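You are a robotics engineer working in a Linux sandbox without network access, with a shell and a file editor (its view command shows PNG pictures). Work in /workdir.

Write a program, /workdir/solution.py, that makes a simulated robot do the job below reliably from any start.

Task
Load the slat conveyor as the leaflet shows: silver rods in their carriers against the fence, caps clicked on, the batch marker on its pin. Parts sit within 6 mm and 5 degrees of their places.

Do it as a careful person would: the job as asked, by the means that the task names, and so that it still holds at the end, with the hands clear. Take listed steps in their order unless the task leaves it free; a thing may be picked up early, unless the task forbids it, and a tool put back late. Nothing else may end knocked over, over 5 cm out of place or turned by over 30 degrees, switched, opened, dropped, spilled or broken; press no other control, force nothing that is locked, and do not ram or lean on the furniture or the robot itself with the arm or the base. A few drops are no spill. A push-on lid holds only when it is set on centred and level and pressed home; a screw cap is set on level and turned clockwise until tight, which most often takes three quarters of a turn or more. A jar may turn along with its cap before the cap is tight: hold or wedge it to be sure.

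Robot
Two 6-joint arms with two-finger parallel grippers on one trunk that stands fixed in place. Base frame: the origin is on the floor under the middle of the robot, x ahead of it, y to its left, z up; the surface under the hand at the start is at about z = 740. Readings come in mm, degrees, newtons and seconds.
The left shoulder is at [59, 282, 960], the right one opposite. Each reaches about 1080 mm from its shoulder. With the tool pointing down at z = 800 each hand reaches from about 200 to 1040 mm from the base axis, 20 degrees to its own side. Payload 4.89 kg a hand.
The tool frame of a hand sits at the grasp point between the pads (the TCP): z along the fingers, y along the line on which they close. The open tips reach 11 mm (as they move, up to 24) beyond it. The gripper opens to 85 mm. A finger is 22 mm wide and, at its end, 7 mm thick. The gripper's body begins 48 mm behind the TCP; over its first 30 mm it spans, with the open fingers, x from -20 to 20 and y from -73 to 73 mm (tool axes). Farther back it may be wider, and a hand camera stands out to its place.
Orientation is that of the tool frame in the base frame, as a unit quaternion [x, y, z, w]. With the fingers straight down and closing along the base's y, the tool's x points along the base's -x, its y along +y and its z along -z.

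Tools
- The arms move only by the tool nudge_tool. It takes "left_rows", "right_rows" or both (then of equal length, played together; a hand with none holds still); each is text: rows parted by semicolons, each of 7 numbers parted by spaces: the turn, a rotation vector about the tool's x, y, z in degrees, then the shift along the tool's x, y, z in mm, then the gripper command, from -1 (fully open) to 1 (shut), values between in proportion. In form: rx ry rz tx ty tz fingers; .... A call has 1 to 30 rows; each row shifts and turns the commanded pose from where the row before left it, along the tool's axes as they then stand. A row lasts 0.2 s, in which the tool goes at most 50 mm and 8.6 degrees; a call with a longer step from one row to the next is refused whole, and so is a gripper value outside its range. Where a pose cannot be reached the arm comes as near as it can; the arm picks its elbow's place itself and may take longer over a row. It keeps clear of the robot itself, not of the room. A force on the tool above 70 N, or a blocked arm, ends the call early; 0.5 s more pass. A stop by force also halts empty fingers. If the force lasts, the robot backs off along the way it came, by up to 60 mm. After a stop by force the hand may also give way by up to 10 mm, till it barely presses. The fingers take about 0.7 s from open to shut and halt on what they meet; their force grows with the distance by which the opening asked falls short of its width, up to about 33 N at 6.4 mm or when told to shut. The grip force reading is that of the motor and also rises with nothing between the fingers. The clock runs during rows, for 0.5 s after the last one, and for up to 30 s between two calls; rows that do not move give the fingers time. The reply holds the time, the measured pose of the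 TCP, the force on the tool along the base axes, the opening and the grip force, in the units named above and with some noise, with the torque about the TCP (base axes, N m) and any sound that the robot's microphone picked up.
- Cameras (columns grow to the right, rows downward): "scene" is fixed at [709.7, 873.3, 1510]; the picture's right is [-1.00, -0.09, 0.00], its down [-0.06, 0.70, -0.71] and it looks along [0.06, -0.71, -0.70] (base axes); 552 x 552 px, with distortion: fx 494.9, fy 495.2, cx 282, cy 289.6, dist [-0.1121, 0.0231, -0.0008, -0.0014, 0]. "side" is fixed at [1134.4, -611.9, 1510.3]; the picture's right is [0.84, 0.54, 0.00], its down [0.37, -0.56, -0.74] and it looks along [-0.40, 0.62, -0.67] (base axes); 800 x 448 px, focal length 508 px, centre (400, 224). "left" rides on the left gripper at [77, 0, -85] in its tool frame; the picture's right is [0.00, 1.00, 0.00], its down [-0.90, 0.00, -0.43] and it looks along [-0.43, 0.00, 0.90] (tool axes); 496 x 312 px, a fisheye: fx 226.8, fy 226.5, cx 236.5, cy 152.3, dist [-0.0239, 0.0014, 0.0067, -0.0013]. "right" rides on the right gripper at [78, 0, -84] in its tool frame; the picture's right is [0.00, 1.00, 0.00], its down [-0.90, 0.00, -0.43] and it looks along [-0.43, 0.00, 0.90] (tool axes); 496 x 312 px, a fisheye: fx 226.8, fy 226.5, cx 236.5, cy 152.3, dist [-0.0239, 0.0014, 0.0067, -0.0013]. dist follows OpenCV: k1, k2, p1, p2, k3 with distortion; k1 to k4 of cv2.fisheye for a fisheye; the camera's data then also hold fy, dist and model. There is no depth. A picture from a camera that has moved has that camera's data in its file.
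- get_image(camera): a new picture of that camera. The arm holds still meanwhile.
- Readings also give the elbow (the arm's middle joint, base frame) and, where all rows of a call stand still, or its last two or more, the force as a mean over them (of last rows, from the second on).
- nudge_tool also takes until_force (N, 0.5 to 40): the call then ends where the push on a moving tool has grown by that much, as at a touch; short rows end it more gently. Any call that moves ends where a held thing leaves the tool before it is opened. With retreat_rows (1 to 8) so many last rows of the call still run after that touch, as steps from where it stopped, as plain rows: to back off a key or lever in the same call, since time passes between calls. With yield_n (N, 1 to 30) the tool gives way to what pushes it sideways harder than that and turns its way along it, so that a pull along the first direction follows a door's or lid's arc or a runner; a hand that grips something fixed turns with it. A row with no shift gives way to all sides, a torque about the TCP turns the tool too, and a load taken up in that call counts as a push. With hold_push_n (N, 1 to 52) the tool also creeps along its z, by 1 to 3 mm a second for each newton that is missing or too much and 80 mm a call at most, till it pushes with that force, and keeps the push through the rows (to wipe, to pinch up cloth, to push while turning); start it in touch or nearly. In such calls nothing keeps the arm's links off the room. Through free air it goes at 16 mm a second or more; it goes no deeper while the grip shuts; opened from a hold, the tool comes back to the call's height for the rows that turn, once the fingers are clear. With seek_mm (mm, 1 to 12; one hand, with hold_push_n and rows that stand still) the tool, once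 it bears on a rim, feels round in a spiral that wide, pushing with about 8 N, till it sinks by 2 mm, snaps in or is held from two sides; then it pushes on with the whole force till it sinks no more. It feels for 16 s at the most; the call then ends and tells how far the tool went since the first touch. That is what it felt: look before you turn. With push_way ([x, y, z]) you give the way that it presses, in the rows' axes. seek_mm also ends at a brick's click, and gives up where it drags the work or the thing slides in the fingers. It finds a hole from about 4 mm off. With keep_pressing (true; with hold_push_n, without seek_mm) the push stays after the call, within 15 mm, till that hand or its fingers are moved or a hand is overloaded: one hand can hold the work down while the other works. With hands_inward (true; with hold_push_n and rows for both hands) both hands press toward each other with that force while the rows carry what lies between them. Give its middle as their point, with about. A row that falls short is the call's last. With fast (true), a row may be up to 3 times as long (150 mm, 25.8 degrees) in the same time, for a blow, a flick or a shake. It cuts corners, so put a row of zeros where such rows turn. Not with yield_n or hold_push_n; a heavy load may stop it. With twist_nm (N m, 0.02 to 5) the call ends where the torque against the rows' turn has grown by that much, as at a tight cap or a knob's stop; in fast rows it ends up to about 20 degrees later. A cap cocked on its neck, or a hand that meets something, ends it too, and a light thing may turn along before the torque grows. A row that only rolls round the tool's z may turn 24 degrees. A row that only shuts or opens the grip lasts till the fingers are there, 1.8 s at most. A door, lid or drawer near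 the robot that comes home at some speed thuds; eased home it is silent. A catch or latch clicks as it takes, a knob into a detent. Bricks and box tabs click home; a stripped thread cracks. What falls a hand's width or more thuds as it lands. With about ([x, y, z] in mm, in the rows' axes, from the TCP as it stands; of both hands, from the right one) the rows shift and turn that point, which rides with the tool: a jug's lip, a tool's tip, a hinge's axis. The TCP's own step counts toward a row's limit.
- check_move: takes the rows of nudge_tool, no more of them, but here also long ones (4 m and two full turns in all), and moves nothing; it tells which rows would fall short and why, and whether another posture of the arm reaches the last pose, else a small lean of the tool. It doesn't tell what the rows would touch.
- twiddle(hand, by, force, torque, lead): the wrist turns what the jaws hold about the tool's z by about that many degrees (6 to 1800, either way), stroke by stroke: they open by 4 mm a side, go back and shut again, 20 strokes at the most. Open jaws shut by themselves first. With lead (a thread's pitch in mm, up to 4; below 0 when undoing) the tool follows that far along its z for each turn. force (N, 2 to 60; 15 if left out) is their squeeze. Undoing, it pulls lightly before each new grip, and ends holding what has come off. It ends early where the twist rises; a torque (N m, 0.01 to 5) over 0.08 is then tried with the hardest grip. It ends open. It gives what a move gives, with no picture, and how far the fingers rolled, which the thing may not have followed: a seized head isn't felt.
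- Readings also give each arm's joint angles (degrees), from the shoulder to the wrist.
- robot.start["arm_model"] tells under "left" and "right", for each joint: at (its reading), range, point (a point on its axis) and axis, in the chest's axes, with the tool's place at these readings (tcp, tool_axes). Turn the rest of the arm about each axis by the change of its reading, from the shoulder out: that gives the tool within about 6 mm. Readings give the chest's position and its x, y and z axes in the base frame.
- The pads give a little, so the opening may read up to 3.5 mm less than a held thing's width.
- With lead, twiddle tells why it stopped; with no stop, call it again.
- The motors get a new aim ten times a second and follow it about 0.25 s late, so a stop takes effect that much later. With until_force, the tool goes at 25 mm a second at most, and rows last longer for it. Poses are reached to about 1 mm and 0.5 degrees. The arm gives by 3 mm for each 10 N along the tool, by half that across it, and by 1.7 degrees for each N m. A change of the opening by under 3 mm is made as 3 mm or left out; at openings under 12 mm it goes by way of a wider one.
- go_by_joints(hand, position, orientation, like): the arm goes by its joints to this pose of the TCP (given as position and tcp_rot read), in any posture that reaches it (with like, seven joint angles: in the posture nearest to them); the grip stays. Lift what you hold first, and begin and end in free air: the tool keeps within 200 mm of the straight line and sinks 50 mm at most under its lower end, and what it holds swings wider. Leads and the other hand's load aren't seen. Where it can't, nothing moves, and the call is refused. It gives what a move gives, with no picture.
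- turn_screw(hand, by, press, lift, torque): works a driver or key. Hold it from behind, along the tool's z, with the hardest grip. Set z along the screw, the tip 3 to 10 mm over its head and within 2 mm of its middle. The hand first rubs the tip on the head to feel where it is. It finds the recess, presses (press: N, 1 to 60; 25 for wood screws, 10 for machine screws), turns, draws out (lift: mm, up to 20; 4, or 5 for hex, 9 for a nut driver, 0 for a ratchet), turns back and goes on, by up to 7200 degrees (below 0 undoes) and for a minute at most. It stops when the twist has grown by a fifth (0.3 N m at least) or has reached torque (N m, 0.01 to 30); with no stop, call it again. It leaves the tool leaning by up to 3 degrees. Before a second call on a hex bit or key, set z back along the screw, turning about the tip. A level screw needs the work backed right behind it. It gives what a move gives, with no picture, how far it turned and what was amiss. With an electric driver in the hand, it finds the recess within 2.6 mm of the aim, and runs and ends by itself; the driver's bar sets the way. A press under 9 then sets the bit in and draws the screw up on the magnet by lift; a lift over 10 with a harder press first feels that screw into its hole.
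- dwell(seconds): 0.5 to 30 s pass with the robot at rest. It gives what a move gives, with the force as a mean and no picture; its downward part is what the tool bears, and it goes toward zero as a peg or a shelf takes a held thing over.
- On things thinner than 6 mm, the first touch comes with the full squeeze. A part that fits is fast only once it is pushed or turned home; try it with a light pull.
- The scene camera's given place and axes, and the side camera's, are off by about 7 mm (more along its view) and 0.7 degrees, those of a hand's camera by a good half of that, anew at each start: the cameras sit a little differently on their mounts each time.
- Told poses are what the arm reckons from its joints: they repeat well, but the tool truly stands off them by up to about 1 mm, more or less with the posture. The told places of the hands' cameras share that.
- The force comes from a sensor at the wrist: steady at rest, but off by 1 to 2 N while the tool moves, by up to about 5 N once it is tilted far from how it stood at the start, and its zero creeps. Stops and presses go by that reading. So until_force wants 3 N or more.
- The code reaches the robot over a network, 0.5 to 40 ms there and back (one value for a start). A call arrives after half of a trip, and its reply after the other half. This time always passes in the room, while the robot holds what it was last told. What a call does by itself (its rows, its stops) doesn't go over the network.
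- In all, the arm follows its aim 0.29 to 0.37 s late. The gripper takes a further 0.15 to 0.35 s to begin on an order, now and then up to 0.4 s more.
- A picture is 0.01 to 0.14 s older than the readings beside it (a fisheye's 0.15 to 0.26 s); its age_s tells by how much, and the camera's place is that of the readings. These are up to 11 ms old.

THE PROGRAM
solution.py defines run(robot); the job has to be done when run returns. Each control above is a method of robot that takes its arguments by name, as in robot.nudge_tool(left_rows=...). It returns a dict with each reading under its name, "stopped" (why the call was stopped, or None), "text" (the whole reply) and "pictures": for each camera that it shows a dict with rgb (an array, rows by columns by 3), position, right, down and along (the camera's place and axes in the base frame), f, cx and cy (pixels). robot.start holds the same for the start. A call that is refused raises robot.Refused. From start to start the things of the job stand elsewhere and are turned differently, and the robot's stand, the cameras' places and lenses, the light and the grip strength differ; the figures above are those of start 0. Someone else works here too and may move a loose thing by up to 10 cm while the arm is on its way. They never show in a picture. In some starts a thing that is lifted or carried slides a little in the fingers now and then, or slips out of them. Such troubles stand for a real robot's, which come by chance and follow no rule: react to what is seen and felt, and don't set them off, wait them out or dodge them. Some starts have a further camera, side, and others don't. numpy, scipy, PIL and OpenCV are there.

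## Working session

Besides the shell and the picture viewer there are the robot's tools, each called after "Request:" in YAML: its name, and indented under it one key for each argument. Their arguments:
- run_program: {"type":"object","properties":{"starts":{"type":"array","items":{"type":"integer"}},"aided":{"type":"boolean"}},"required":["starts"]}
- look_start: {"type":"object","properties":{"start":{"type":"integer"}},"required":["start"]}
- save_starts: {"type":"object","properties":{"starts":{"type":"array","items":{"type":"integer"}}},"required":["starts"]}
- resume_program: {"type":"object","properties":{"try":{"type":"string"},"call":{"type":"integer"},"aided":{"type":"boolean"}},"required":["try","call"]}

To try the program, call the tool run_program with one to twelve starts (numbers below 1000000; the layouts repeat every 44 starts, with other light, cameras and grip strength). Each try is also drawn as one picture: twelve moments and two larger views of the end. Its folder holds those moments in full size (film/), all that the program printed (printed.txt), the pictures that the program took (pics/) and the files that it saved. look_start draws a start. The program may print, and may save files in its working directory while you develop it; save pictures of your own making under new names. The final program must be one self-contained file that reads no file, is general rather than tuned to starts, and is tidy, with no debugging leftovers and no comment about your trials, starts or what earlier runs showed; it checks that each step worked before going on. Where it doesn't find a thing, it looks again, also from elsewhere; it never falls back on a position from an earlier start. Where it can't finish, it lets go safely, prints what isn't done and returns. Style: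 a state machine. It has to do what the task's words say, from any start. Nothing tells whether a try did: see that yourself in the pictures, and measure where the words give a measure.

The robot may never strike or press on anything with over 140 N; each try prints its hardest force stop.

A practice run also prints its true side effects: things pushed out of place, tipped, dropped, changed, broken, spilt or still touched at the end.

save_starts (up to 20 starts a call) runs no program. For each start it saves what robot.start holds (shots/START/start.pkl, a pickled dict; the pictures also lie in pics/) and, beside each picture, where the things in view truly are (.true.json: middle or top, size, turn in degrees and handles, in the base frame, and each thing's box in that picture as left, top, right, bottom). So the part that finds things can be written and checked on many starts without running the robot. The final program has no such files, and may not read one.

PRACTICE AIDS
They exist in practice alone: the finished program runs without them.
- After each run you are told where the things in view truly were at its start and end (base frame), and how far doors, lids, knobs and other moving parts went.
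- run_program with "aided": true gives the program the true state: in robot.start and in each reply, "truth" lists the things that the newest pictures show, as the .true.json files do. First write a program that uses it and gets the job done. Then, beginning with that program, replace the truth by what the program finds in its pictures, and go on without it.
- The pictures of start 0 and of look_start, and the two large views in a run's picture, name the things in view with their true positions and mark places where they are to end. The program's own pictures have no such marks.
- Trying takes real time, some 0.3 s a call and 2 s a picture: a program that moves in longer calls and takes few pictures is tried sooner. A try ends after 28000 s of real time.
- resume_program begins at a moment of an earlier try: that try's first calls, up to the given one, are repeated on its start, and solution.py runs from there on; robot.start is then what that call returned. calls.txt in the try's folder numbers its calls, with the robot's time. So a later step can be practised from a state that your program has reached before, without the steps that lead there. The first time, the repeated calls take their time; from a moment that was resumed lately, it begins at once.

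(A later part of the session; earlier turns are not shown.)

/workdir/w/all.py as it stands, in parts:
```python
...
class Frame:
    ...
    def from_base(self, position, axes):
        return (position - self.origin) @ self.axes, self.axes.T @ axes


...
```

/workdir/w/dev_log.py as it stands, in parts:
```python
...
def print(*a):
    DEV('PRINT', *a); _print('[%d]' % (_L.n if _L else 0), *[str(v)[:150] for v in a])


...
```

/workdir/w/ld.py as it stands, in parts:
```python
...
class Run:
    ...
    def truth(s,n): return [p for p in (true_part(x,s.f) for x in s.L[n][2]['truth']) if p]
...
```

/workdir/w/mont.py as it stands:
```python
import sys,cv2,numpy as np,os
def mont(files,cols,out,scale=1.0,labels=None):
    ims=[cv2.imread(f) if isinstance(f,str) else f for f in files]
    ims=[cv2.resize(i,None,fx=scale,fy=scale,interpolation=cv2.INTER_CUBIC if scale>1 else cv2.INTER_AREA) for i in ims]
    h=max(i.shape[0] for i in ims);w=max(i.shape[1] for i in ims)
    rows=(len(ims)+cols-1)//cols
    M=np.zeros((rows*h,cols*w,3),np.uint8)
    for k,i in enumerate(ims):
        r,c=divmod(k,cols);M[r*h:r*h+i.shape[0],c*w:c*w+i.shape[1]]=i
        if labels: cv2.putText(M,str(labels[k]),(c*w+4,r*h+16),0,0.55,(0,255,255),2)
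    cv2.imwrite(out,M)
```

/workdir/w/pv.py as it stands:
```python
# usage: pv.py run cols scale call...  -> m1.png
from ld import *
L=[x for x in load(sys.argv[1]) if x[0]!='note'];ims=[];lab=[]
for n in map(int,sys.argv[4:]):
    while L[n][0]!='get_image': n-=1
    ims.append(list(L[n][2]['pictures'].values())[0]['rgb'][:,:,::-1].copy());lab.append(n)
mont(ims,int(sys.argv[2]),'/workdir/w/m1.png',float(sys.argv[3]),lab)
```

Request:
run_program:
  starts: [88,89,90,91,92,93,94,95]
  aided: true

```text
start 88: the program ran to its end; ended at 1267 s after 654 calls; force stops 0; side effects: none; picture: runs/019_start88/film.png
truly, at the start (base frame, mm): medium silver rod middle [720.0, -284.0, 752.0], turned -95.0 degrees; thin silver rod middle [711.0, 522.0, 750.0], turned -80.0 degrees; thick silver rod middle [736.0, 360.0, 756.0], turned 94.0 degrees; thin silver rod middle [788.0, -225.0, 750.0], turned 95.0 degrees; medium silver rod middle [754.0, 423.0, 752.0], turned -97.0 degrees; thick silver rod middle [764.0, -344.0, 756.0], turned 95.0 degrees; thin silver rod middle [715.0, 302.0, 750.0], turned -95.0 degrees; batch marker middle [889.0, 360.0, 771.0], turned -72.0 degrees; blue rod cap middle [734.0, 196.0, 749.0], turned 105.0 degrees; red rod cap middle [770.0, 3.0, 749.0], turned -161.0 degrees; yellow rod cap middle [684.0, -165.0, 749.0], turned 45.0 degrees; red rod cap middle [664.0, 209.0, 749.0], turned -9.0 degrees; blue rod cap middle [753.0, -133.0, 749.0], turned -115.0 degrees; yellow rod cap middle [715.0, 125.0, 749.0], turned 29.0 degrees; red rod cap middle [668.0, -36.0, 749.0], turned 85.0 degrees
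truly, at the end (base frame, mm): medium silver rod middle [876.0, -37.0, 843.0], turned -90.0 degrees; thin silver rod middle [875.0, 137.0, 841.0], turned -90.0 degrees; thick silver rod middle [876.0, 79.0, 847.0], turned -90.0 degrees; thin silver rod middle [876.0, -154.0, 841.0], turned 90.0 degrees; medium silver rod middle [876.0, 195.0, 843.0], turned -90.0 degrees; thick silver rod middle [876.0, -96.0, 847.0], turned 90.0 degrees; thin silver rod middle [876.0, 21.0, 841.0], turned -90.0 degrees; batch marker middle [908.0, 253.0, 846.0], turned -13.0 degrees; blue rod cap middle [793.0, 195.0, 843.0], turned -90.0 degrees; red rod cap middle [793.0, -153.0, 841.0], turned 90.0 degrees; yellow rod cap middle [793.0, -96.0, 847.0], turned 90.0 degrees; red rod cap middle [792.0, 137.0, 841.0], turned -90.0 degrees; blue rod cap middle [793.0, -37.0, 843.0], turned -90.0 degrees; yellow rod cap middle [793.0, 79.0, 847.0], turned 90.0 degrees; red rod cap middle [793.0, 21.0, 841.0], turned 90.0 degrees
[89] grasp: a move ended early (injected drop)
[209] carry: a move ended early (injected drop)
[271] grasp: the 20 mm rod is no longer where it was
[338] grasp: a move ended early (injected drop)
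[379] grasp: a move ended early (injected drop)

start 89: the program ran to its end; ended at 1028 s after 520 calls; force stops 0; side effects: none; picture: runs/019_start89/film.png
truly, at the start (base frame, mm): medium silver rod middle [786.0, -414.0, 752.0], turned -81.0 degrees; thin silver rod middle [819.0, 402.0, 750.0], turned -97.0 degrees; thick silver rod middle [746.0, 247.0, 756.0], turned 90.0 degrees; thin silver rod middle [755.0, -315.0, 750.0], turned 78.0 degrees; medium silver rod middle [831.0, 318.0, 752.0], turned -79.0 degrees; thick silver rod middle [808.0, -500.0, 756.0], turned 86.0 degrees; thin silver rod middle [786.0, 195.0, 750.0], turned -95.0 degrees; batch marker middle [1072.0, 359.0, 771.0], turned 174.0 degrees; blue rod cap middle [697.0, 97.0, 749.0], turned 79.0 degrees; red rod cap middle [696.0, -94.0, 749.0], turned -118.0 degrees; yellow rod cap middle [745.0, -244.0, 749.0], turned -49.0 degrees; red rod cap middle [774.0, 139.0, 749.0], turned 173.0 degrees; blue rod cap middle [767.0, -175.0, 749.0], turned -71.0 degrees; yellow rod cap middle [800.0, -100.0, 749.0], turned 6.0 degrees; red rod cap middle [755.0, 31.0, 749.0], turned 154.0 degrees
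truly, at the end (base frame, mm): medium silver rod middle [926.0, -137.0, 843.0], turned -90.0 degrees; thin silver rod middle [926.0, 37.0, 841.0], turned -90.0 degrees; thick silver rod middle [926.0, -22.0, 847.0], turned -90.0 degrees; thin silver rod middle [926.0, -253.0, 841.0], turned -90.0 degrees; medium silver rod middle [926.0, 95.0, 843.0], turned -90.0 degrees; thick silver rod middle [926.0, -196.0, 847.0], turned -90.0 degrees; thin silver rod middle [926.0, -79.0, 841.0], turned -90.0 degrees; batch marker middle [1069.0, 392.0, 754.0], turned -173.0 degrees; blue rod cap middle [843.0, 95.0, 843.0], turned 90.0 degrees; red rod cap middle [843.0, -79.0, 841.0], turned -90.0 degrees; yellow rod cap middle [843.0, -196.0, 847.0], turned -90.0 degrees; red rod cap middle [843.0, 37.0, 841.0], turned 90.0 degrees; blue rod cap middle [843.0, -137.0, 843.0], turned 90.0 degrees; yellow rod cap middle [843.0, -22.0, 847.0], turned 90.0 degrees; red rod cap middle [843.0, -253.0, 841.0], turned -90.0 degrees
[63] grasp: a move ended early (injected drop)
[156] grasp: a move ended early (injected drop)
[310] grasp: a move ended early (injected drop)
[520] Not done: the marker 0 mm along from the pin is not home.

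start 90: the program ran to its end; ended at 1440 s after 697 calls; force stops 0; side effects: none; picture: runs/019_start90/film.png
truly, at the start (base frame, mm): medium silver rod middle [771.0, -229.0, 752.0], turned -92.0 degrees; thin silver rod middle [711.0, 571.0, 750.0], turned -84.0 degrees; thick silver rod middle [784.0, 400.0, 756.0], turned 95.0 degrees; thin silver rod middle [755.0, -149.0, 750.0], turned 105.0 degrees; medium silver rod middle [767.0, 472.0, 752.0], turned -82.0 degrees; thick silver rod middle [770.0, -290.0, 756.0], turned 86.0 degrees; thin silver rod middle [723.0, 334.0, 750.0], turned -93.0 degrees; batch marker middle [925.0, 433.0, 771.0], turned 152.0 degrees; blue rod cap middle [612.0, 267.0, 749.0], turned 64.0 degrees; red rod cap middle [704.0, 6.0, 749.0], turned -136.0 degrees; yellow rod cap middle [792.0, 36.0, 749.0], turned 30.0 degrees; red rod cap middle [785.0, 219.0, 749.0], turned 100.0 degrees; blue rod cap middle [723.0, -64.0, 749.0], turned 46.0 degrees; yellow rod cap middle [725.0, 240.0, 749.0], turned 87.0 degrees; red rod cap middle [705.0, 108.0, 749.0], turned -1.0 degrees
truly, at the end (base frame, mm): medium silver rod middle [875.0, 244.0, 843.0], turned -90.0 degrees; thin silver rod middle [872.0, 186.0, 841.0], turned -90.0 degrees; thick silver rod middle [876.0, 128.0, 847.0], turned 90.0 degrees; thin silver rod middle [874.0, -103.0, 841.0], turned -90.0 degrees; medium silver rod middle [791.0, 300.0, 793.0], turned 99.0 degrees; thick silver rod middle [876.0, -44.0, 847.0], turned -90.0 degrees; thin silver rod middle [876.0, 70.0, 841.0], turned 90.0 degrees; batch marker middle [908.0, 303.0, 846.0], turned 153.0 degrees; blue rod cap middle [792.0, 244.0, 843.0], turned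 90.0 degrees; red rod cap middle [791.0, -103.0, 841.0], turned -90.0 degrees; yellow rod cap middle [793.0, -44.0, 847.0], turned 89.0 degrees; red rod cap middle [789.0, 186.0, 841.0], turned -90.0 degrees; blue rod cap middle [723.0, -64.0, 749.0], turned 46.0 degrees; yellow rod cap middle [793.0, 128.0, 847.0], turned -90.0 degrees; red rod cap middle [793.0, 70.0, 841.0], turned 90.0 degrees
[79] carry: a move ended early (injected drop)
[174] carry: a move ended early (injected drop)
[241] grasp: the fingers closed to 35 mm on the 20 mm rod
[362] grasp: a move ended early (injected drop)
[697] Not done: the 25 mm rod 290 mm along from the pin is not home.
[697] Not done: the blue cap 290 mm along from the pin is not home.

start 91: the program ran to its end; ended at 1624 s after 794 calls; force stops 0; side effects: none; picture: runs/019_start91/film.png
truly, at the start (base frame, mm): medium silver rod middle [793.0, -351.0, 752.0], turned -96.0 degrees; thin silver rod middle [779.0, 494.0, 750.0], turned -108.0 degrees; thick silver rod middle [740.0, 315.0, 756.0], turned 91.0 degrees; thin silver rod middle [714.0, -260.0, 750.0], turned 80.0 degrees; medium silver rod middle [723.0, 374.0, 752.0], turned -87.0 degrees; thick silver rod middle [769.0, -452.0, 756.0], turned 124.0 degrees; thin silver rod middle [702.0, 253.0, 750.0], turned -97.0 degrees; batch marker middle [1032.0, 439.0, 771.0], turned 18.0 degrees; blue rod cap middle [796.0, 83.0, 749.0], turned -13.0 degrees; red rod cap middle [754.0, -157.0, 749.0], turned 17.0 degrees; yellow rod cap middle [669.0, -136.0, 749.0], turned 95.0 degrees; red rod cap middle [741.0, 188.0, 749.0], turned 164.0 degrees; blue rod cap middle [749.0, -105.0, 749.0], turned -105.0 degrees; yellow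 rod cap middle [744.0, -28.0, 749.0], turned 70.0 degrees; red rod cap middle [812.0, 14.0, 749.0], turned -57.0 degrees
truly, at the end (base frame, mm): medium silver rod middle [876.0, 145.0, 843.0], turned -90.0 degrees; thin silver rod middle [875.0, 87.0, 841.0], turned -90.0 degrees; thick silver rod middle [873.0, 29.0, 847.0], turned -90.0 degrees; thin silver rod middle [876.0, -203.0, 841.0], turned -90.0 degrees; medium silver rod middle [876.0, -87.0, 843.0], turned -90.0 degrees; thick silver rod middle [876.0, -144.0, 847.0], turned -90.0 degrees; thin silver rod middle [876.0, -29.0, 841.0], turned -90.0 degrees; batch marker middle [908.0, 203.0, 846.0], turned 18.0 degrees; blue rod cap middle [793.0, 145.0, 843.0], turned -90.0 degrees; red rod cap middle [793.0, -203.0, 841.0], turned -90.0 degrees; yellow rod cap middle [790.0, 30.0, 847.0], turned 90.0 degrees; red rod cap middle [792.0, 87.0, 841.0], turned -90.0 degrees; blue rod cap middle [793.0, -87.0, 843.0], turned 90.0 degrees; yellow rod cap middle [793.0, -144.0, 847.0], turned -90.0 degrees; red rod cap middle [793.0, -29.0, 841.0], turned 90.0 degrees
[80] carry: a move ended early (injected drop)
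[149] carry: a move ended early (injected drop)
[243] grasp: a move ended early (injected drop)
[356] grasp: a move ended early (injected drop)
[536] grasp: the red cap is no longer where it was

start 92: the program ran to its end; ended at 2490 s after 1420 calls; force stops 0; side effects: none; picture: runs/019_start92/film.png
truly, at the start (base frame, mm): medium silver rod middle [753.0, -187.0, 752.0], turned -84.0 degrees; thin silver rod middle [738.0, 593.0, 750.0], turned -108.0 degrees; thick silver rod middle [703.0, 449.0, 756.0], turned 93.0 degrees; thin silver rod middle [774.0, -133.0, 750.0], turned 87.0 degrees; medium silver rod middle [720.0, 505.0, 752.0], turned -87.0 degrees; thick silver rod middle [827.0, -292.0, 756.0], turned 55.0 degrees; thin silver rod middle [725.0, 400.0, 750.0], turned -90.0 degrees; batch marker middle [915.0, 547.0, 771.0], turned -8.0 degrees; blue rod cap middle [765.0, 248.0, 749.0], turned 92.0 degrees; red rod cap middle [749.0, 120.0, 749.0], turned -7.0 degrees; yellow rod cap middle [750.0, -63.0, 749.0], turned 123.0 degrees; red rod cap middle [718.0, 250.0, 749.0], turned -124.0 degrees; blue rod cap middle [793.0, 166.0, 749.0], turned -177.0 degrees; yellow rod cap middle [637.0, 212.0, 749.0], turned 140.0 degrees; red rod cap middle [665.0, 137.0, 749.0], turned 165.0 degrees
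truly, at the end (base frame, mm): medium silver rod middle [875.0, 63.0, 843.0], turned 90.0 degrees; thin silver rod middle [875.0, 237.0, 842.0], turned -91.0 degrees; thick silver rod middle [876.0, 178.0, 847.0], turned -90.0 degrees; thin silver rod middle [875.0, 121.0, 841.0], turned -90.0 degrees; medium silver rod middle [876.0, 295.0, 843.0], turned -90.0 degrees; thick silver rod middle [876.0, 5.0, 847.0], turned -90.0 degrees; thin silver rod middle [822.0, 235.0, 810.0], turned -163.0 degrees; batch marker middle [908.0, 353.0, 846.0], turned -15.0 degrees; blue rod cap middle [793.0, 295.0, 843.0], turned -90.0 degrees; red rod cap middle [719.0, 300.0, 749.0], turned -129.0 degrees; yellow rod cap middle [793.0, 5.0, 847.0], turned -90.0 degrees; red rod cap middle [792.0, 121.0, 841.0], turned 90.0 degrees; blue rod cap middle [792.0, 63.0, 843.0], turned 90.0 degrees; yellow rod cap middle [792.0, 178.0, 847.0], turned 90.0 degrees; red rod cap middle [792.0, 239.0, 842.0], turned 91.0 degrees
[127] carry: a move ended early (injected drop)
[215] grasp: a move ended early (injected drop)
[310] carry: a move ended early (injected drop)
[428] grasp: a move ended early (injected drop)
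[609] fit cap: the cap does not go over the rod's neck
[675] fit cap: the cap does not go over the rod's neck
[743] fit cap: the cap does not go over the rod's neck
[827] fit cap: the cap does not go over the rod's neck
[899] fit cap: the cap does not go over the rod's neck
[966] fit cap: the cap does not go over the rod's neck
[1057] fit cap: the cap does not go over the rod's neck
[1122] fit cap: the cap does not go over the rod's neck
[1181] fit cap: the cap does not go over the rod's neck
[1420] Not done: the 20 mm rod 406 mm along from the pin is not home.
[1420] Not done: the red cap 406 mm along from the pin is not home.

start 93: the program ran to its end; ended at 862 s after 449 calls; force stops 0; side effects: none; picture: runs/019_start93/film.png
truly, at the start (base frame, mm): medium silver rod middle [785.0, -242.0, 752.0], turned -74.0 degrees; thin silver rod middle [801.0, 602.0, 750.0], turned -79.0 degrees; thick silver rod middle [709.0, 394.0, 756.0], turned 88.0 degrees; thin silver rod middle [763.0, -170.0, 750.0], turned 93.0 degrees; medium silver rod middle [806.0, 479.0, 752.0], turned -95.0 degrees; thick silver rod middle [746.0, -342.0, 756.0], turned 74.0 degrees; thin silver rod middle [725.0, 338.0, 750.0], turned -85.0 degrees; batch marker middle [937.0, 434.0, 771.0], turned -43.0 degrees; blue rod cap middle [687.0, 193.0, 749.0], turned -154.0 degrees; red rod cap middle [736.0, -24.0, 749.0], turned 70.0 degrees; yellow rod cap middle [699.0, -117.0, 749.0], turned 166.0 degrees; red rod cap middle [736.0, 268.0, 749.0], turned 153.0 degrees; blue rod cap middle [691.0, 47.0, 749.0], turned 25.0 degrees; yellow rod cap middle [786.0, 202.0, 749.0], turned 33.0 degrees; red rod cap middle [705.0, 124.0, 749.0], turned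 -33.0 degrees
truly, at the end (base frame, mm): medium silver rod middle [876.0, 13.0, 843.0], turned -90.0 degrees; thin silver rod middle [876.0, 187.0, 841.0], turned -90.0 degrees; thick silver rod middle [876.0, 128.0, 847.0], turned -90.0 degrees; thin silver rod middle [876.0, -103.0, 841.0], turned -90.0 degrees; medium silver rod middle [876.0, 245.0, 843.0], turned -90.0 degrees; thick silver rod middle [876.0, -46.0, 847.0], turned -90.0 degrees; thin silver rod middle [875.0, 70.0, 841.0], turned -90.0 degrees; batch marker middle [908.0, 303.0, 846.0], turned -44.0 degrees; blue rod cap middle [793.0, 244.0, 843.0], turned -90.0 degrees; red rod cap middle [793.0, -103.0, 841.0], turned -90.0 degrees; yellow rod cap middle [793.0, -46.0, 847.0], turned -90.0 degrees; red rod cap middle [793.0, 187.0, 841.0], turned 90.0 degrees; blue rod cap middle [793.0, 13.0, 843.0], turned -90.0 degrees; yellow rod cap middle [793.0, 128.0, 847.0], turned 90.0 degrees; red rod cap middle [792.0, 70.0, 841.0], turned 90.0 degrees
[159] carry: a move ended early (injected drop)

start 94: the program ran to its end; ended at 1253 s after 616 calls; force stops 0; side effects: rod cap on the floor; feed rod on the floor; picture: runs/019_start94/film.png
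truly, at the start (base frame, mm): medium silver rod middle [812.0, -337.0, 752.0], turned -97.0 degrees; thin silver rod middle [739.0, 476.0, 750.0], turned -121.0 degrees; thick silver rod middle [754.0, 320.0, 756.0], turned 94.0 degrees; thin silver rod middle [705.0, -256.0, 750.0], turned 94.0 degrees; medium silver rod middle [724.0, 384.0, 752.0], turned -87.0 degrees; thick silver rod middle [804.0, -410.0, 756.0], turned 85.0 degrees; thin silver rod middle [757.0, 227.0, 750.0], turned -111.0 degrees; batch marker middle [1038.0, 316.0, 771.0], turned -18.0 degrees; blue rod cap middle [735.0, 148.0, 749.0], turned -169.0 degrees; red rod cap middle [653.0, -193.0, 749.0], turned -154.0 degrees; yellow rod cap middle [744.0, -182.0, 749.0], turned 160.0 degrees; red rod cap middle [623.0, 179.0, 749.0], turned 110.0 degrees; blue rod cap middle [691.0, -61.0, 749.0], turned -51.0 degrees; yellow rod cap middle [765.0, 17.0, 749.0], turned -164.0 degrees; red rod cap middle [710.0, 95.0, 749.0], turned -123.0 degrees
truly, at the end (base frame, mm): medium silver rod middle [876.0, 145.0, 843.0], turned -90.0 degrees; thin silver rod middle [875.0, 86.0, 841.0], turned -89.0 degrees; thick silver rod middle [875.0, 29.0, 847.0], turned 90.0 degrees; thin silver rod middle [876.0, -29.0, 841.0], turned -90.0 degrees; medium silver rod middle [59.0, 406.0, 13.0], turned -16.0 degrees; thick silver rod middle [876.0, -145.0, 847.0], turned -90.0 degrees; thin silver rod middle [787.0, 113.0, 801.0], turned -61.0 degrees; batch marker middle [908.0, 203.0, 846.0], turned -13.0 degrees; blue rod cap middle [793.0, 145.0, 843.0], turned 90.0 degrees; red rod cap middle [793.0, -28.0, 841.0], turned -90.0 degrees; yellow rod cap middle [793.0, -145.0, 847.0], turned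 -90.0 degrees; red rod cap middle [161.0, 180.0, 9.0], turned 118.0 degrees; blue rod cap middle [691.0, -61.0, 749.0], turned -51.0 degrees; yellow rod cap middle [792.0, 28.0, 847.0], turned 90.0 degrees; red rod cap middle [792.0, 85.0, 841.0], turned -89.0 degrees
[40] carry: a move ended early (injected drop)
[84] carry: a move ended early (injected drop)
[229] carry: a move ended early (injected drop)
[345] grasp: a move ended early (injected drop)
[616] Not done: the 25 mm rod 290 mm along from the pin is not home.
[616] Not done: the 20 mm rod 406 mm along from the pin is not home.
[616] Not done: the blue cap 290 mm along from the pin is not home.
[616] Not done: the red cap 406 mm along from the pin is not home.

start 95: the program ran to its end; ended at 2165 s after 1336 calls; force stops 0; side effects: none; picture: runs/019_start95/film.png
truly, at the start (base frame, mm): medium silver rod middle [880.0, -279.0, 752.0], turned -90.0 degrees; thin silver rod middle [905.0, 554.0, 750.0], turned -122.0 degrees; thick silver rod middle [831.0, 348.0, 756.0], turned 94.0 degrees; thin silver rod middle [823.0, -192.0, 750.0], turned 62.0 degrees; medium silver rod middle [847.0, 413.0, 752.0], turned -89.0 degrees; thick silver rod middle [805.0, -360.0, 756.0], turned 89.0 degrees; thin silver rod middle [775.0, 300.0, 750.0], turned -90.0 degrees; batch marker middle [1023.0, 424.0, 771.0], turned 0.0 degrees; blue rod cap middle [734.0, 130.0, 749.0], turned -104.0 degrees; red rod cap middle [717.0, -12.0, 749.0], turned 154.0 degrees; yellow rod cap middle [723.0, -282.0, 749.0], turned -118.0 degrees; red rod cap middle [697.0, 191.0, 749.0], turned 141.0 degrees; blue rod cap middle [721.0, -95.0, 749.0], turned 76.0 degrees; yellow rod cap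 middle [806.0, 30.0, 749.0], turned -124.0 degrees; red rod cap middle [676.0, 117.0, 749.0], turned 59.0 degrees
truly, at the end (base frame, mm): medium silver rod middle [925.0, -38.0, 843.0], turned -90.0 degrees; thin silver rod middle [926.0, 137.0, 841.0], turned -90.0 degrees; thick silver rod middle [926.0, 79.0, 847.0], turned -90.0 degrees; thin silver rod middle [924.0, -153.0, 841.0], turned -90.0 degrees; medium silver rod middle [926.0, 195.0, 843.0], turned -90.0 degrees; thick silver rod middle [926.0, -95.0, 847.0], turned -90.0 degrees; thin silver rod middle [926.0, 21.0, 841.0], turned -90.0 degrees; batch marker middle [872.0, 425.0, 754.0], turned 90.0 degrees; blue rod cap middle [843.0, 195.0, 843.0], turned -90.0 degrees; red rod cap middle [841.0, -153.0, 841.0], turned 90.0 degrees; yellow rod cap middle [843.0, -95.0, 847.0], turned -90.0 degrees; red rod cap middle [843.0, 137.0, 841.0], turned 90.0 degrees; blue rod cap middle [842.0, -38.0, 843.0], turned 90.0 degrees; yellow rod cap middle [843.0, 79.0, 847.0], turned 90.0 degrees; red rod cap middle [843.0, 21.0, 841.0], turned 90.0 degrees
[41] grasp: a move ended early (injected drop)
[132] grasp: a move ended early (injected drop)
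[303] grasp: a move ended early (injected drop)
[344] grasp: a move ended early (injected drop)
[381] grasp: the marker is no longer where it was
[434] inspect: the marker is no longer where it was
[547] set marker: the marker does not go onto its pin
[619] set marker: the marker does not go onto its pin
[686] set marker: the marker does not go onto its pin
[766] set marker: the marker does not go onto its pin
[843] set marker: the marker does not go onto its pin
[911] set marker: the marker does not go onto its pin
[1005] set marker: the marker does not go onto its pin
[1074] set marker: the marker does not go onto its pin
[1140] set marker: the marker does not go onto its pin
[1336] Not done: the marker 0 mm along from the pin is not home.
```

```bash
cd /workdir/w; python3 a8.py 019_start89 019_start95 019_start88 019_start91 019_start94 019_start92 | cut -c1-210 | sed 's/np.float64//g' | grep -v "does not go\|Not done"; awk '$1>=344 && $1<=560' ../runs/019_start95/dev.txt | grep "plan\|inspect\|width\|hold\|PRINT" | cut -c1-230
```

```text
== 019_start89
63 grasp inj 20 mm rod [-138.  452.   10.] hand [-182.  457.  103.] -> [([-138.0, 453.0, 10.0], [1.0, -0.1, 0.0], (2.3))]
156 grasp inj 20 mm rod [-171.  246.   10.] hand [-220.  249.  118.] -> [([-168.0, 245.0, 10.0], [1.0, -0.1, 0.0], (2.0))]
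310 grasp inj marker [115. 409.  31.] hand [108. 409. 129.] -> [([112.0, 442.0, 14.0], [0.1, -1.0, 0.0], (0.0))]
== 019_start95
41 grasp inj 25 mm rod [-111.  363.   12.] hand [-94. 364. 120.] -> [([-107.0, 364.0, 12.0], [1.0, 0.0, 0.0], (2.3))]
132 grasp inj 32 mm rod [-127.  297.   16.] hand [-144.  296.  123.] -> [([-134.0, 299.0, 16.0], [-1.0, -0.1, 0.0], (1.8))]
303 grasp inj marker [ 66. 374.  31.] hand [ 61. 375. 130.] -> [([99.0, 370.0, 14.0], [-1.0, 0.1, 0.0], (0.0))]
    332 detour marker [ 99. 370.  14.] [-1.   0.1  0. ] -> [-90. 375.  14.] [1. 0. 0.]
344 grasp inj marker [ 99. 370.  14.] hand [ 53. 371.  72.] -> [([80.0, 372.0, 14.0], [-1.0, 0.1, 0.0], (0.0))]
    374 detour marker [ 80. 372.  14.] [-1.   0.1  0. ] -> [-90. 375.  14.] [1. 0. 0.]
    381 PRINT ['grasp: the marker is no longer where it was']
    411 detour marker [ 13. 357.  14.] [-1.  -0.3  0. ] -> [-90. 400.  14.] [1. 0. 0.]
    434 PRINT ['inspect: the marker is no longer where it was']
== 019_start88
89 grasp inj 32 mm rod [-172.  311.   16.] hand [-190.  310.   95.] -> [([-174.0, 311.0, 16.0], [-1.0, -0.1, 0.0], (1.4))]
209 carry inj 32 mm rod [-145. -394.   16.] hand [-135. -259.  154.] -> []
    271 PRINT ['grasp: the 20 mm rod is no longer where it was']
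338 grasp inj 20 mm rod [-119. -294.   10.] hand [-137. -296.  104.] -> [([-121.0, -294.0, 10.0], [-1.0, -0.1, 0.0], (2.0))]
379 grasp inj 20 mm rod [-121. -294.   10.] hand [-138. -297.   89.] -> [([-122.0, -294.0, 10.0], [-1.0, -0.1, 0.0], (1.5))]
== 019_start91
    28 detour blue cap [-111.   83.    9.] [ 0.  0. -1.] -> [-190.   75.    9.] [-0. -0. -1.]
    48 detour red cap [-96.  14.   9.] [ 0.  0. -1.] -> [-240.    0.    9.] [-0. -0. -1.]
80 carry inj 25 mm rod [-184.  374.   12.] hand [-37. 168. 170.] -> []
149 carry inj 25 mm rod [-115. -351.   12.] hand [-185.   36.  164.] -> [([-173.0, -74.0, 12.0], [0.9, -0.4, 0.0], (1.6))]
243 grasp inj 20 mm rod [-129.  494.   10.] hand [-111.  488.  119.] -> [([-125.0, 494.0, 10.0], [1.0, -0.3, 0.0], (1.6))]
356 grasp inj 20 mm rod [-205.  258.   10.] hand [-249.  263.  104.] -> [([-203.0, 259.0, 10.0], [1.0, -0.1, 0.0], (2.0))]
    536 PRINT ['grasp: the red cap is no longer where it was']
    566 drag ['left', (42.4044085025249), array([-208.19,  215.93,  101.76,  -30.  ,    0.  ]), array([
== 019_start94
40 carry inj 25 mm rod [-184.  384.   12.] hand [-52. 194. 166.] -> [([-67.0, 290.0, 12.0], [1.0, 0.2, 0.0], (1.6))]
84 carry inj 25 mm rod [-67. 290.  12.] hand [-85. 146. 178.] -> []
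229 carry inj 20 mm rod [-157.  215.   10.] hand [-121.   54.  200.] -> []
345 grasp inj marker [131. 316.  31.] hand [123. 316. 101.] -> [([131.0, 317.0, 31.0], [0.0, 0.0, -1.0], (0.6))]
== 019_start92
    28 detour blue cap [-114.   16.    9.] [ 0.  0. -1.] -> [-190. -100.    9.] [-0. -0. -1.]
127 carry inj 20 mm rod [-183.  251.   10.] hand [-24. -29. 175.] -> []
    183 detour 20 mm rod [-135. -283.   10.] [-1.  0.  0.] -> [-165. -525.   10.] [1. 0. 0.]
215 grasp inj 20 mm rod [-165. -525.   10.] hand [-216. -525.  104.] -> [([-165.0, -525.0, 10.0], [1.0, -0.0, 0.0], (1.6))]
310 carry inj 25 mm rod [-154. -336.   12.] hand [-253. -239.  143.] -> [([-205.0, -267.0, 12.0], [1.0, 0.1, 0.0], (1.9))]
428 grasp inj marker [  6. 397.  31.] hand [  2. 397. 101.] -> [([7.0, 393.0, 31.0], [0.0, 0.0, -1.0], (0.6))]
    1189 detour red cap [-265.  150.    9.] [0. 0. 1.] -> [-215.  225.   11.] [0.5 0.9 0. ]
    1296 detour red cap [-190.   75.    9.] [0. 0. 1.] -> [-240.   75.   11.] [0.5 0.9 0. ]
344 t676 PRINT grasp: a move ended early (injected drop)
374 t730 plan 7 left marker@[ 79.7 372.3  14. ]^[-0.99, 0.13, 0.0] [ 74.3 373.   28.8 172.4 -20. ] 52.00 drop(marker@[-90. 375.  14.]^[1.0, 0.0, 0.0] y0 False)
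378 t760 inspect marker@[ 79.7 372.3  14. ]^[-0.99, 0.13, 0.0] fit(marker@[ 78.4 371.8  14. ]^[-0.99, 0.13, 0.0] q1.00 n68)
381 t764 inspect marker@[ 78.4 371.8  14. ]^[-0.99, 0.13, 0.0] fit(marker@[ 78.4 371.8  14. ]^[-0.99, 0.13, 0.0] q0.00 n68)
381 t764 PRINT grasp: the marker is no longer where it was
411 t817 plan 7 left marker@[ 12.7 356.6  14. ]^[-0.96, -0.27, 0.0] [  7.6 355.2  28.8  15.4  20. ] 52.00 drop(marker@[-90. 400.  14.]^[1.0, 0.0, 0.0] y180 False)
415 t844 inspect marker@[ 12.7 356.6  14. ]^[-0.96, -0.27, 0.0] fit(marker@[ 12.5 356.6  14. ]^[-0.96, -0.27, 0.0] q1.00 n70)
418 t848 inspect marker@[ 12.5 356.6  14. ]^[-0.96, -0.27, 0.0] fit(marker@[ 12.7 356.8  14. ]^[-0.96, -0.27, 0.0] q1.00 n70)
420 t853 width marker 27.70 [-0.  -0.1  0.2]
423 t860 hold marker@[-90.4 399.5  58.5]^[1.0, -0.0, 0.0] fit(marker@[-89.9 399.6  58.1]^[1.0, -0.0, -0.01] q1.00 n37)
431 t872 plan 7 left marker@[-90. 400.  14.]^[1.0, 0.0, 0.0] [-95.4 400.   28.8 180.  -20. ] 52.00 drop(marker@[  0.  203.  106.2]^[-0.0, -0.0, -1.0] y-30 True)
434 t876 inspect marker@[-90. 400.  14.]^[1.0, 0.0, 0.0] fit(marker@[-89.  404.3  14. ]^[0.99, -0.1, 0.0] q0.24 n70)
434 t876 PRINT inspect: the marker is no longer where it was
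462 t925 plan 7 left marker@[-88.3 414.1  14. ]^[1.0, 0.01, 0.0] [-93.7 414.1  28.8 180.3 -20. ] 52.00 drop(marker@[  0.  203.  106.2]^[-0.0, -0.0, -1.0] y-30 True)
466 t949 inspect marker@[-88.3 414.1  14. ]^[1.0, 0.01, 0.0] fit(marker@[-88.9 413.6  14. ]^[1.0, 0.0, 0.0] q1.00 n70)
469 t953 inspect marker@[-88.9 413.6  14. ]^[1.0, 0.0, 0.0] fit(marker@[-88.9 413.4  14. ]^[1.0, 0.0, 0.0] q1.00 n70)
475 t962 width marker 27.70 [-0.4 -0.3  0. ]
479 t972 hold marker@[  0.7 204.6 150.9]^[-0.0, 0.0, -1.0] fit(marker@[  3.3 204.  151.9]^[0.09, -0.05, -1.0] q0.90 n40)
547 t1056 PRINT set marker: the marker does not go onto its pin
551 t1061 hold marker@[ -0.1 203.4 150.9]^[-0.01, 0.01, -1.0] fit(marker@[ -0.6 203.3 151.7]^[-0.04, 0.02, -1.0] q0.82 n38)
```

```bash
cd /workdir/w; awk '$1>=479 && $1<=547' ../runs/019_start95/dev.txt | grep "threaded" | cut -c1-130; cat > a9.py <<'EOF'
from ld import *
R=Run(sys.argv[1]);key=sys.argv[4]
for n in range(int(sys.argv[2]),int(sys.argv[3])+1):
    nm,kw,r=R.L[n];h=kw.get('camera') or [k for k in kw if 'rows' in k][0][:-5]
    if nm!='get_image':
        p,A=R.f.from_base(np.array(r[h+'_position']),Rotation.from_quat(r[h+'_tcp_rot']).as_matrix())
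        print(n,p.round(1),A[:,2].round(2),r[h+'_width'],r[h+'_force'],['%s^%s'%(q.centre.round(1),q.axis.round(2)) for q in R.truth(n) if key in q.name and np.linalg.norm(q.centre-p)<90])
EOF
python3 a9.py 019_start95 475 486 marker; python3 pv.py 019_start95 2 1.3 469 479
```

```text
485 t980 threaded marker [0. 0. 0.] 27.54 [4.7 3.6 0.5]
491 t987 threaded marker [1.6 0.  0. ] 27.35 [4.6 3.5 0.1]
498 t996 threaded marker [-1.6  0.   0. ] 27.44 [4.3 4.  0.6]
505 t1004 threaded marker [0.  1.6 0. ] 27.64 [4.9 4.  0.8]
511 t1011 threaded marker [ 0.  -1.6  0. ] 27.64 [4.6 4.2 0.5]
518 t1020 threaded marker [1.9 1.9 0. ] 27.35 [4.6 3.7 0.6]
525 t1028 threaded marker [-1.9 -1.9  0. ] 27.44 [4.6 3.8 0.5]
532 t1037 threaded marker [ 1.9 -1.9  0. ] 24.72 [5.8 4.1 0.1]
539 t1045 threaded marker [-1.9  1.9  0. ] 27.64 [4.7 3.6 0.8]
543 t1051 threaded marker [3.3 0.  0. ] 25.79 [ 4.4  3.3 -0.2]
546 t1055 threaded marker [-3.3  0.   0. ] 27.83 [4.3 3.6 0.4]
475 [-94.7 413.1  28.8] [ 0.34 -0.   -0.94] 27.7 [1.4, 0.4, -0.3] ['[-89.2 413.7  14.3]^[-1. -0. -0.]']
476 [-94.7 413.5 117.2] [ 0.34 -0.   -0.94] 27.7 [0.7, 0.8, -1.1] ['[-89.2 413.7 102.3]^[-1. -0. -0.]']
477 [-37.5 211.6 157.1] [ 0.82 -0.47 -0.34] 27.7 [4.1, 3.7, -0.7] ['[-24.9 203.8 151.3]^[-0. -0. -1.]']
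478 [-12.1 211.9 156.7] [ 0.82 -0.47 -0.34] 27.7 [4.1, 4.4, -0.3] ['[  0.1 204.8 150.3]^[-0. -0. -1.]']
480 [-15.1 210.1 142.5] [ 0.78 -0.45 -0.43] 27.7 [4.4, 4.2, -0.3] ['[ -2.9 202.8 135.3]^[ 0.09  0.05 -0.99]']
481 [-14.4 211.2 141.4] [ 0.78 -0.45 -0.43] 27.7 [4.6, 3.9, -0.5] ['[ -1.9 203.8 134.3]^[ 0.09  0.05 -0.99]']
482 [-15.4 210.9 141.3] [ 0.78 -0.45 -0.43] 27.7 [4.3, 3.8, -0.6] ['[ -2.9 203.8 134.3]^[ 0.09  0.05 -0.99]']
483 [-15.  209.9 142.6] [ 0.78 -0.45 -0.43] 27.7 [4.0, 3.4, -0.3] ['[ -2.9 202.8 135.3]^[ 0.09  0.05 -0.99]']
484 [-14.4 211.2 141.3] [ 0.78 -0.45 -0.43] 27.7 [4.2, 3.7, -0.5] ['[ -1.9 203.8 134.3]^[ 0.09  0.05 -0.99]']
485 [-14.4 211.1 140.3] [ 0.78 -0.45 -0.43] 27.7 [4.7, 3.6, 0.5] ['[ -1.9 203.8 133.3]^[ 0.09  0.05 -0.99]']
486 [-14.5 211.3 143. ] [ 0.78 -0.45 -0.43] 27.7 [4.1, 3.9, -0.3] ['[ -2.9 203.8 135.3]^[ 0.09  0.05 -0.99]']
```

View /workdir/w/m1.png

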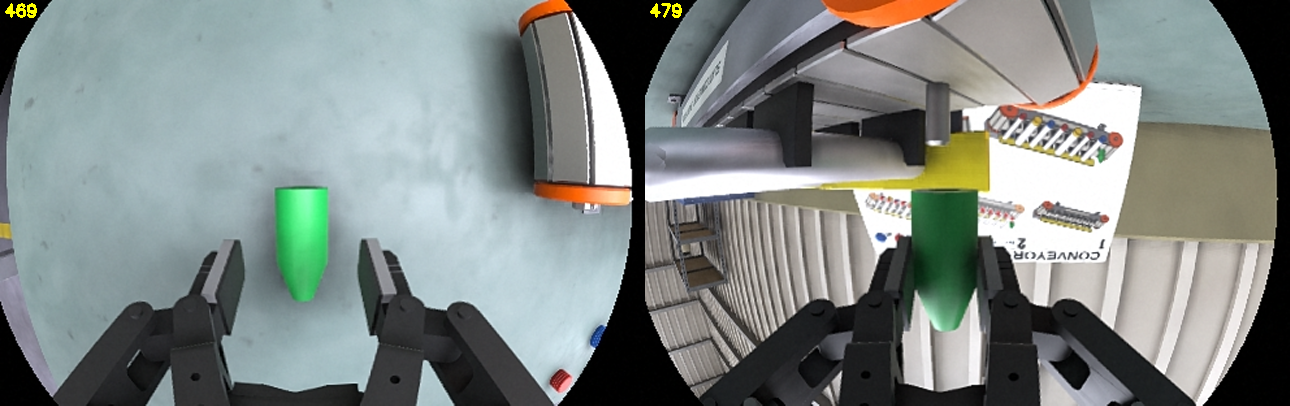

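```bash
cd /workdir/w; python3 - <<'EOF'
from ld import *
R=Run('019_start95')
for n in (480,481,482,483,484,485,532):
    nm,kw,r=R.L[n];print(n,{k:(v if not isinstance(v,str) else v[:150]) for k,v in kw.items()},r['time'],r['stopped'],r['left_force'],r['left_ft_torque'],r['left_joint angles'])
print(R.L[485][2]['text'][:400])
EOF
```

```text
480 {'left_rows': '0.2681 -0.0634 0.1599 -0.3561 -1.6471 0.0457 1.0000; 0.0000 2.8886 -0.0000 7.5233 -0.3827 1.6481 1.0000; -0.0000 2.8886 0.0000 7.4307 -0.3827 2.0251 1'} 973.8 None [4.4, 4.2, -0.3] [-0.31, 0.23, -0.77] [-7.0, 58.2, 0.0, 78.0, 195.3, 57.0, -17.8]
481 {'left_rows': '0.0000 0.0000 0.0000 0.7326 0.6533 0.2057 1.0000; 0.0000 0.0000 0.0000 0.0000 0.0000 0.0000 1.0000'} 974.9 None [4.6, 3.9, -0.5] [-0.32, 0.21, -0.74] [-7.1, 58.4, 0.0, 77.9, 195.3, 56.9, -17.8]
482 {'left_rows': '0.0000 0.0000 0.0000 -0.2306 -0.6532 -0.3189 1.0000; 0.0000 0.0000 0.0000 0.0000 0.0000 0.0000 1.0000'} 976.0 None [4.3, 3.8, -0.6] [-0.31, 0.18, -0.71] [-7.0, 58.3, 0.0, 78.1, 195.4, 56.9, -17.8]
483 {'left_rows': '-0.0000 0.0000 0.0000 -0.6322 0.1059 0.2844 1.0000; 0.0000 0.0000 0.0000 0.0000 0.0000 0.0000 1.0000'} 977.0 None [4.0, 3.4, -0.3] [-0.27, 0.19, -0.65] [-7.0, 58.2, 0.0, 78.0, 195.3, 57.0, -17.8]
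484 {'left_rows': '-0.0000 0.0000 0.0000 0.9032 0.7769 0.0781 1.0000; 0.0000 0.0000 0.0000 0.0000 0.0000 0.0000 1.0000'} 978.1 None [4.2, 3.7, -0.5] [-0.31, 0.17, -0.69] [-7.1, 58.4, 0.0, 77.9, 195.3, 56.9, -17.8]
485 {'left_rows': '0.0000 0.0000 0.0000 0.0000 0.0000 0.0000 1.0000; 0.0000 0.0000 0.0000 1.5784 0.0000 0.7558 1.0000; 0.0000 0.0000 0.0000 1.5784 0.0000 0.7558 1.0000; ', 'until_force': 5.0} 979.6 stopped in row 5 (left hand): the force on the tool changed by as much as was asked; the commanded pose now lies on the row's line, as far along as the tool got [4.7, 3.6, 0.5] [-0.32, 0.13, -0.67] [-7.1, 58.5, 0.0, 77.8, 195.5, 56.9, -17.8]
532 {'left_rows': '0.0000 0.0000 0.0000 0.0000 0.0000 0.0000 1.0000; 0.0000 0.0000 0.0000 1.5784 0.0000 0.7558 1.0000; 0.0000 0.0000 0.0000 1.5784 0.0000 0.7558 1.0000; ', 'until_force': 5.0} 1036.9 stopped in row 6 (left hand): the force on the tool changed by as much as was asked; the commanded pose now lies on the row's line, as far along as the tool got [5.8, 4.1, 0.1] [-0.31, 0.13, -0.72] [-6.7, 59.2, 0.0, 77.1, 196.1, 57.3, -18.0]
time: 979.6
left_position: [944.5, 261.3, 880.0]
left_tcp_rot: [0.218, 0.817, -0.14, 0.515]
left_force: [4.7, 3.6, 0.5]
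left_ft_torque: [-0.32, 0.13, -0.67]
left_width: 27.7
left_gripper_force: 35.7
left_joint angles: [-7.1, 58.5, 0.0, 77.8, 195.5, 56.9, -17.8]
left_elbow: [420.8, 458.1, 1182.1]
right_position: [499.8, -498.0, 1060.5]
right_tcp_rot: [0.002, 1.0, -0.003, 0.0]
right_force: [0.2, 0.5
```

```bash
cd /workdir/w; grep "threaded marker" ../runs/019_start95/dev.txt | awk '{print $(NF-3)}' | head -0; grep "threaded marker" ../runs/019_start95/dev.txt | sed 's/.*\] \([0-9.]*\) \[.*/\1/' | tr '\n' ' '; grep "hold marker" ../runs/019_start95/dev.txt | cut -c1-170; cat > ../solution.py <<'EOF'
import numpy as np
def run(robot):
    def show(t,r): print(t,r['left_position'],r['left_force'],r['left_ft_torque'],str(r['stopped'])[:20],[(x['centre'],x['tilt']) for x in r.get('truth',[]) if 'marker' in x['name']])
    show('start',robot.start)
    d='0 0 0 %.3f 0 %.3f 1'
    for i in range(7):
        show('plain',robot.nudge_tool(left_rows=d%(0.9,0.43)+';'+d%(0,0)+';'+d%(0,0)))
    show('up',robot.nudge_tool(left_rows=';'.join([d%(-9,-4.3)]*3+[d%(0,0)]*2)))
    for f in (5,5,8):
        show('free %d'%f,robot.nudge_tool(left_rows=';'.join([d%(1.58,.756)]*8),until_force=f))
        show('up',robot.nudge_tool(left_rows=';'.join([d%(-6.3,-3)]*2+[d%(0,0)]*2)))
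EOF
```

```text
27.54 27.35 27.44 27.64 27.64 27.35 27.44 24.72 27.64 25.79 27.83 27.83 26.28 28.12 28.12 26.76 27.93 28.03 18.79 28.22 24.33 28.12 27.74 27.54 27.74 27.74 27.44 27.44 27.64 27.15 27.83 27.15 28.12 27.64 27.06 27.44 27.35 27.35 27.25 27.25 25.79 27.74 24.82 27.83 28.03 27.74 28.12 28.22 27.74 27.93 28.03 25.21 28.12 25.60 28.22 28.13 27.74 28.13 28.13 27.74 27.74 28.22 25.50 28.22 25.69 28.61 27.74 27.54 28.13 28.03 27.74 27.93 28.03 27.83 28.03 26.67 28.22 27.93 27.64 27.93 28.32 28.03 28.03 28.03 26.08 28.03 25.40 28.22 28.03 28.03 28.22 28.13 27.74 27.93 28.13 25.99 28.13 25.89 28.32 423 t860 hold marker@[-90.4 399.5  58.5]^[1.0, -0.0, 0.0] fit(marker@[-89.9 399.6  58.1]^[1.0, -0.0, -0.01] q1.00 n37)
479 t972 hold marker@[  0.7 204.6 150.9]^[-0.0, 0.0, -1.0] fit(marker@[  3.3 204.  151.9]^[0.09, -0.05, -1.0] q0.90 n40)
551 t1061 hold marker@[ -0.1 203.4 150.9]^[-0.01, 0.01, -1.0] fit(marker@[ -0.6 203.3 151.7]^[-0.04, 0.02, -1.0] q0.82 n38)
623 t1151 hold marker@[  0.5 202.8 151.8]^[0.0, 0.0, -1.0] fit(marker@[  1.8 202.4 151. ]^[0.05, -0.03, -1.0] q1.00 n41)
691 t1240 hold marker@[-89.6 375.8  58.7]^[1.0, -0.01, 0.0] fit(marker@[-87.7 376.5  58.8]^[1.0, -0.01, 0.0] q0.97 n40)
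709 t1271 hold marker@[  0.7 204.3 150.5]^[0.0, 0.0, -1.0] fit(marker@[  3.4 203.6 151.3]^[0.1, -0.05, -0.99] q0.90 n39)
770 t1349 hold marker@[ -0.3 202.7 151.2]^[-0.0, -0.0, -1.0] fit(marker@[ -0.1 202.3 151.8]^[-0.01, 0.01, -1.0] q0.75 n40)
847 t1442 hold marker@[  0.4 203.4 150.7]^[0.01, -0.0, -1.0] fit(marker@[  0.3 203.6 150.8]^[-0.01, 0.01, -1.0] q0.80 n40)
916 t1532 hold marker@[-90. 376.  59.]^[1.0, -0.01, -0.0] fit(marker@[-87.8 376.8  62.3]^[1.0, -0.01, 0.09] q1.00 n40)
932 t1560 hold marker@[  0.2 203.3 151.4]^[-0.0, 0.0, -1.0] fit(marker@[  2.6 202.9 152.6]^[0.1, -0.05, -0.99] q0.85 n40)
1009 t1654 hold marker@[ -0.3 203.3 150.5]^[0.0, 0.01, -1.0] fit(marker@[ -0.1 202.9 150.7]^[-0.02, 0.02, -1.0] q0.81 n37)
1078 t1740 hold marker@[ -0.5 202.9 151. ]^[0.0, -0.01, -1.0] fit(marker@[ -0.3 202.8 151. ]^[0.0, -0.0, -1.0] q0.78 n37)
1145 t1827 hold marker@[-89.8 374.6  58.7]^[1.0, -0.01, -0.0] fit(marker@[-88.2 375.5  58.6]^[1.0, -0.01, -0.04] q1.00 n38)
```

Request:
resume_program:
  try: "019_start95"
  call: 484
  aided: true

```text
start 95: the program ran to its end; ended at 1000 s after 14 calls; force stops 0; side effects: batch marker is still touched; picture: runs/020_start95/film.png
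truly, at the start (base frame, mm): medium silver rod middle [880.0, -279.0, 752.0], turned -90.0 degrees; thin silver rod middle [905.0, 554.0, 750.0], turned -122.0 degrees; thick silver rod middle [831.0, 348.0, 756.0], turned 94.0 degrees; thin silver rod middle [823.0, -192.0, 750.0], turned 62.0 degrees; medium silver rod middle [847.0, 413.0, 752.0], turned -89.0 degrees; thick silver rod middle [805.0, -360.0, 756.0], turned 89.0 degrees; thin silver rod middle [775.0, 300.0, 750.0], turned -90.0 degrees; batch marker middle [1023.0, 424.0, 771.0], turned 0.0 degrees; blue rod cap middle [734.0, 130.0, 749.0], turned -104.0 degrees; red rod cap middle [717.0, -12.0, 749.0], turned 154.0 degrees; yellow rod cap middle [723.0, -282.0, 749.0], turned -118.0 degrees; red rod cap middle [697.0, 191.0, 749.0], turned 141.0 degrees; blue rod cap middle [721.0, -95.0, 749.0], turned 76.0 degrees; yellow rod cap middle [806.0, 30.0, 749.0], turned -124.0 degrees; red rod cap middle [676.0, 117.0, 749.0], turned 59.0 degrees
truly, at the end (base frame, mm): medium silver rod middle [925.0, -36.0, 844.0], turned -90.0 degrees; thin silver rod middle [925.0, 137.0, 841.0], turned -90.0 degrees; thick silver rod middle [925.0, 80.0, 847.0], turned -90.0 degrees; thin silver rod middle [925.0, -153.0, 841.0], turned -90.0 degrees; medium silver rod middle [925.0, 195.0, 843.0], turned -90.0 degrees; thick silver rod middle [925.0, -94.0, 847.0], turned -90.0 degrees; thin silver rod middle [925.0, 22.0, 841.0], turned -90.0 degrees; batch marker middle [957.0, 254.0, 896.0], turned -61.0 degrees; blue rod cap middle [734.0, 130.0, 749.0], turned -104.0 degrees; red rod cap middle [717.0, -12.0, 749.0], turned 154.0 degrees; yellow rod cap middle [723.0, -282.0, 749.0], turned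 -118.0 degrees; red rod cap middle [697.0, 191.0, 749.0], turned 141.0 degrees; blue rod cap middle [721.0, -95.0, 749.0], turned 76.0 degrees; yellow rod cap middle [806.0, 30.0, 749.0], turned -124.0 degrees; red rod cap middle [676.0, 117.0, 749.0], turned 59.0 degrees; leaflet middle [1256.0, 141.0, 873.0], turned -107.0 degrees
start [944.6, 261.4, 881.1] [4.2, 3.7, -0.5] [-0.31, 0.17, -0.69] None [([957.0, 254.0, 874.0], 6)]
plain [944.7, 261.4, 880.0] [4.0, 3.7, -0.5] [-0.3, 0.18, -0.69] None [([957.0, 254.0, 873.0], 6)]
plain [944.6, 261.5, 879.9] [4.2, 3.7, 2.7] [-0.32, 0.16, -0.68] None [([957.0, 254.0, 873.0], 6)]
plain [944.6, 261.5, 879.8] [4.5, 3.7, 4.5] [-0.34, 0.14, -0.71] None [([956.0, 254.0, 873.0], 6)]
plain [944.5, 261.5, 879.8] [4.4, 3.7, 6.3] [-0.39, 0.07, -0.72] None [([956.0, 254.0, 873.0], 5)]
plain [944.5, 261.5, 879.7] [4.3, 3.3, 8.3] [-0.37, 0.05, -0.67] None [([956.0, 254.0, 873.0], 5)]
plain [944.4, 261.5, 879.6] [4.6, 3.7, 9.8] [-0.43, -0.01, -0.73] None [([956.0, 254.0, 872.0], 5)]
plain [944.4, 261.5, 879.6] [4.5, 3.3, 11.6] [-0.43, -0.04, -0.69] None [([956.0, 254.0, 872.0], 5)]
up [944.6, 261.4, 904.0] [3.9, 3.9, -0.3] [-0.31, 0.2, -0.71] None [([956.0, 254.0, 897.0], 6)]
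free 5 [944.6, 261.6, 889.8] [4.0, 3.5, -0.5] [-0.27, 0.18, -0.67] None [([957.0, 254.0, 883.0], 6)]
up [944.7, 261.3, 903.5] [4.1, 3.7, -0.6] [-0.3, 0.18, -0.71] None [([957.0, 254.0, 896.0], 6)]
free 5 [945.0, 261.3, 888.9] [3.7, 3.9, -1.0] [-0.34, 0.11, -0.67] None [([957.0, 254.0, 882.0], 6)]
up [945.0, 261.4, 903.0] [3.9, 3.5, -0.5] [-0.3, 0.17, -0.66] None [([957.0, 254.0, 896.0], 6)]
free 8 [945.1, 261.1, 888.8] [3.8, 4.1, -0.3] [-0.31, 0.21, -0.72] None [([957.0, 254.0, 881.0], 6)]
up [945.1, 261.2, 902.9] [4.1, 4.0, -0.6] [-0.32, 0.18, -0.73] None [([957.0, 254.0, 896.0], 6)]
```

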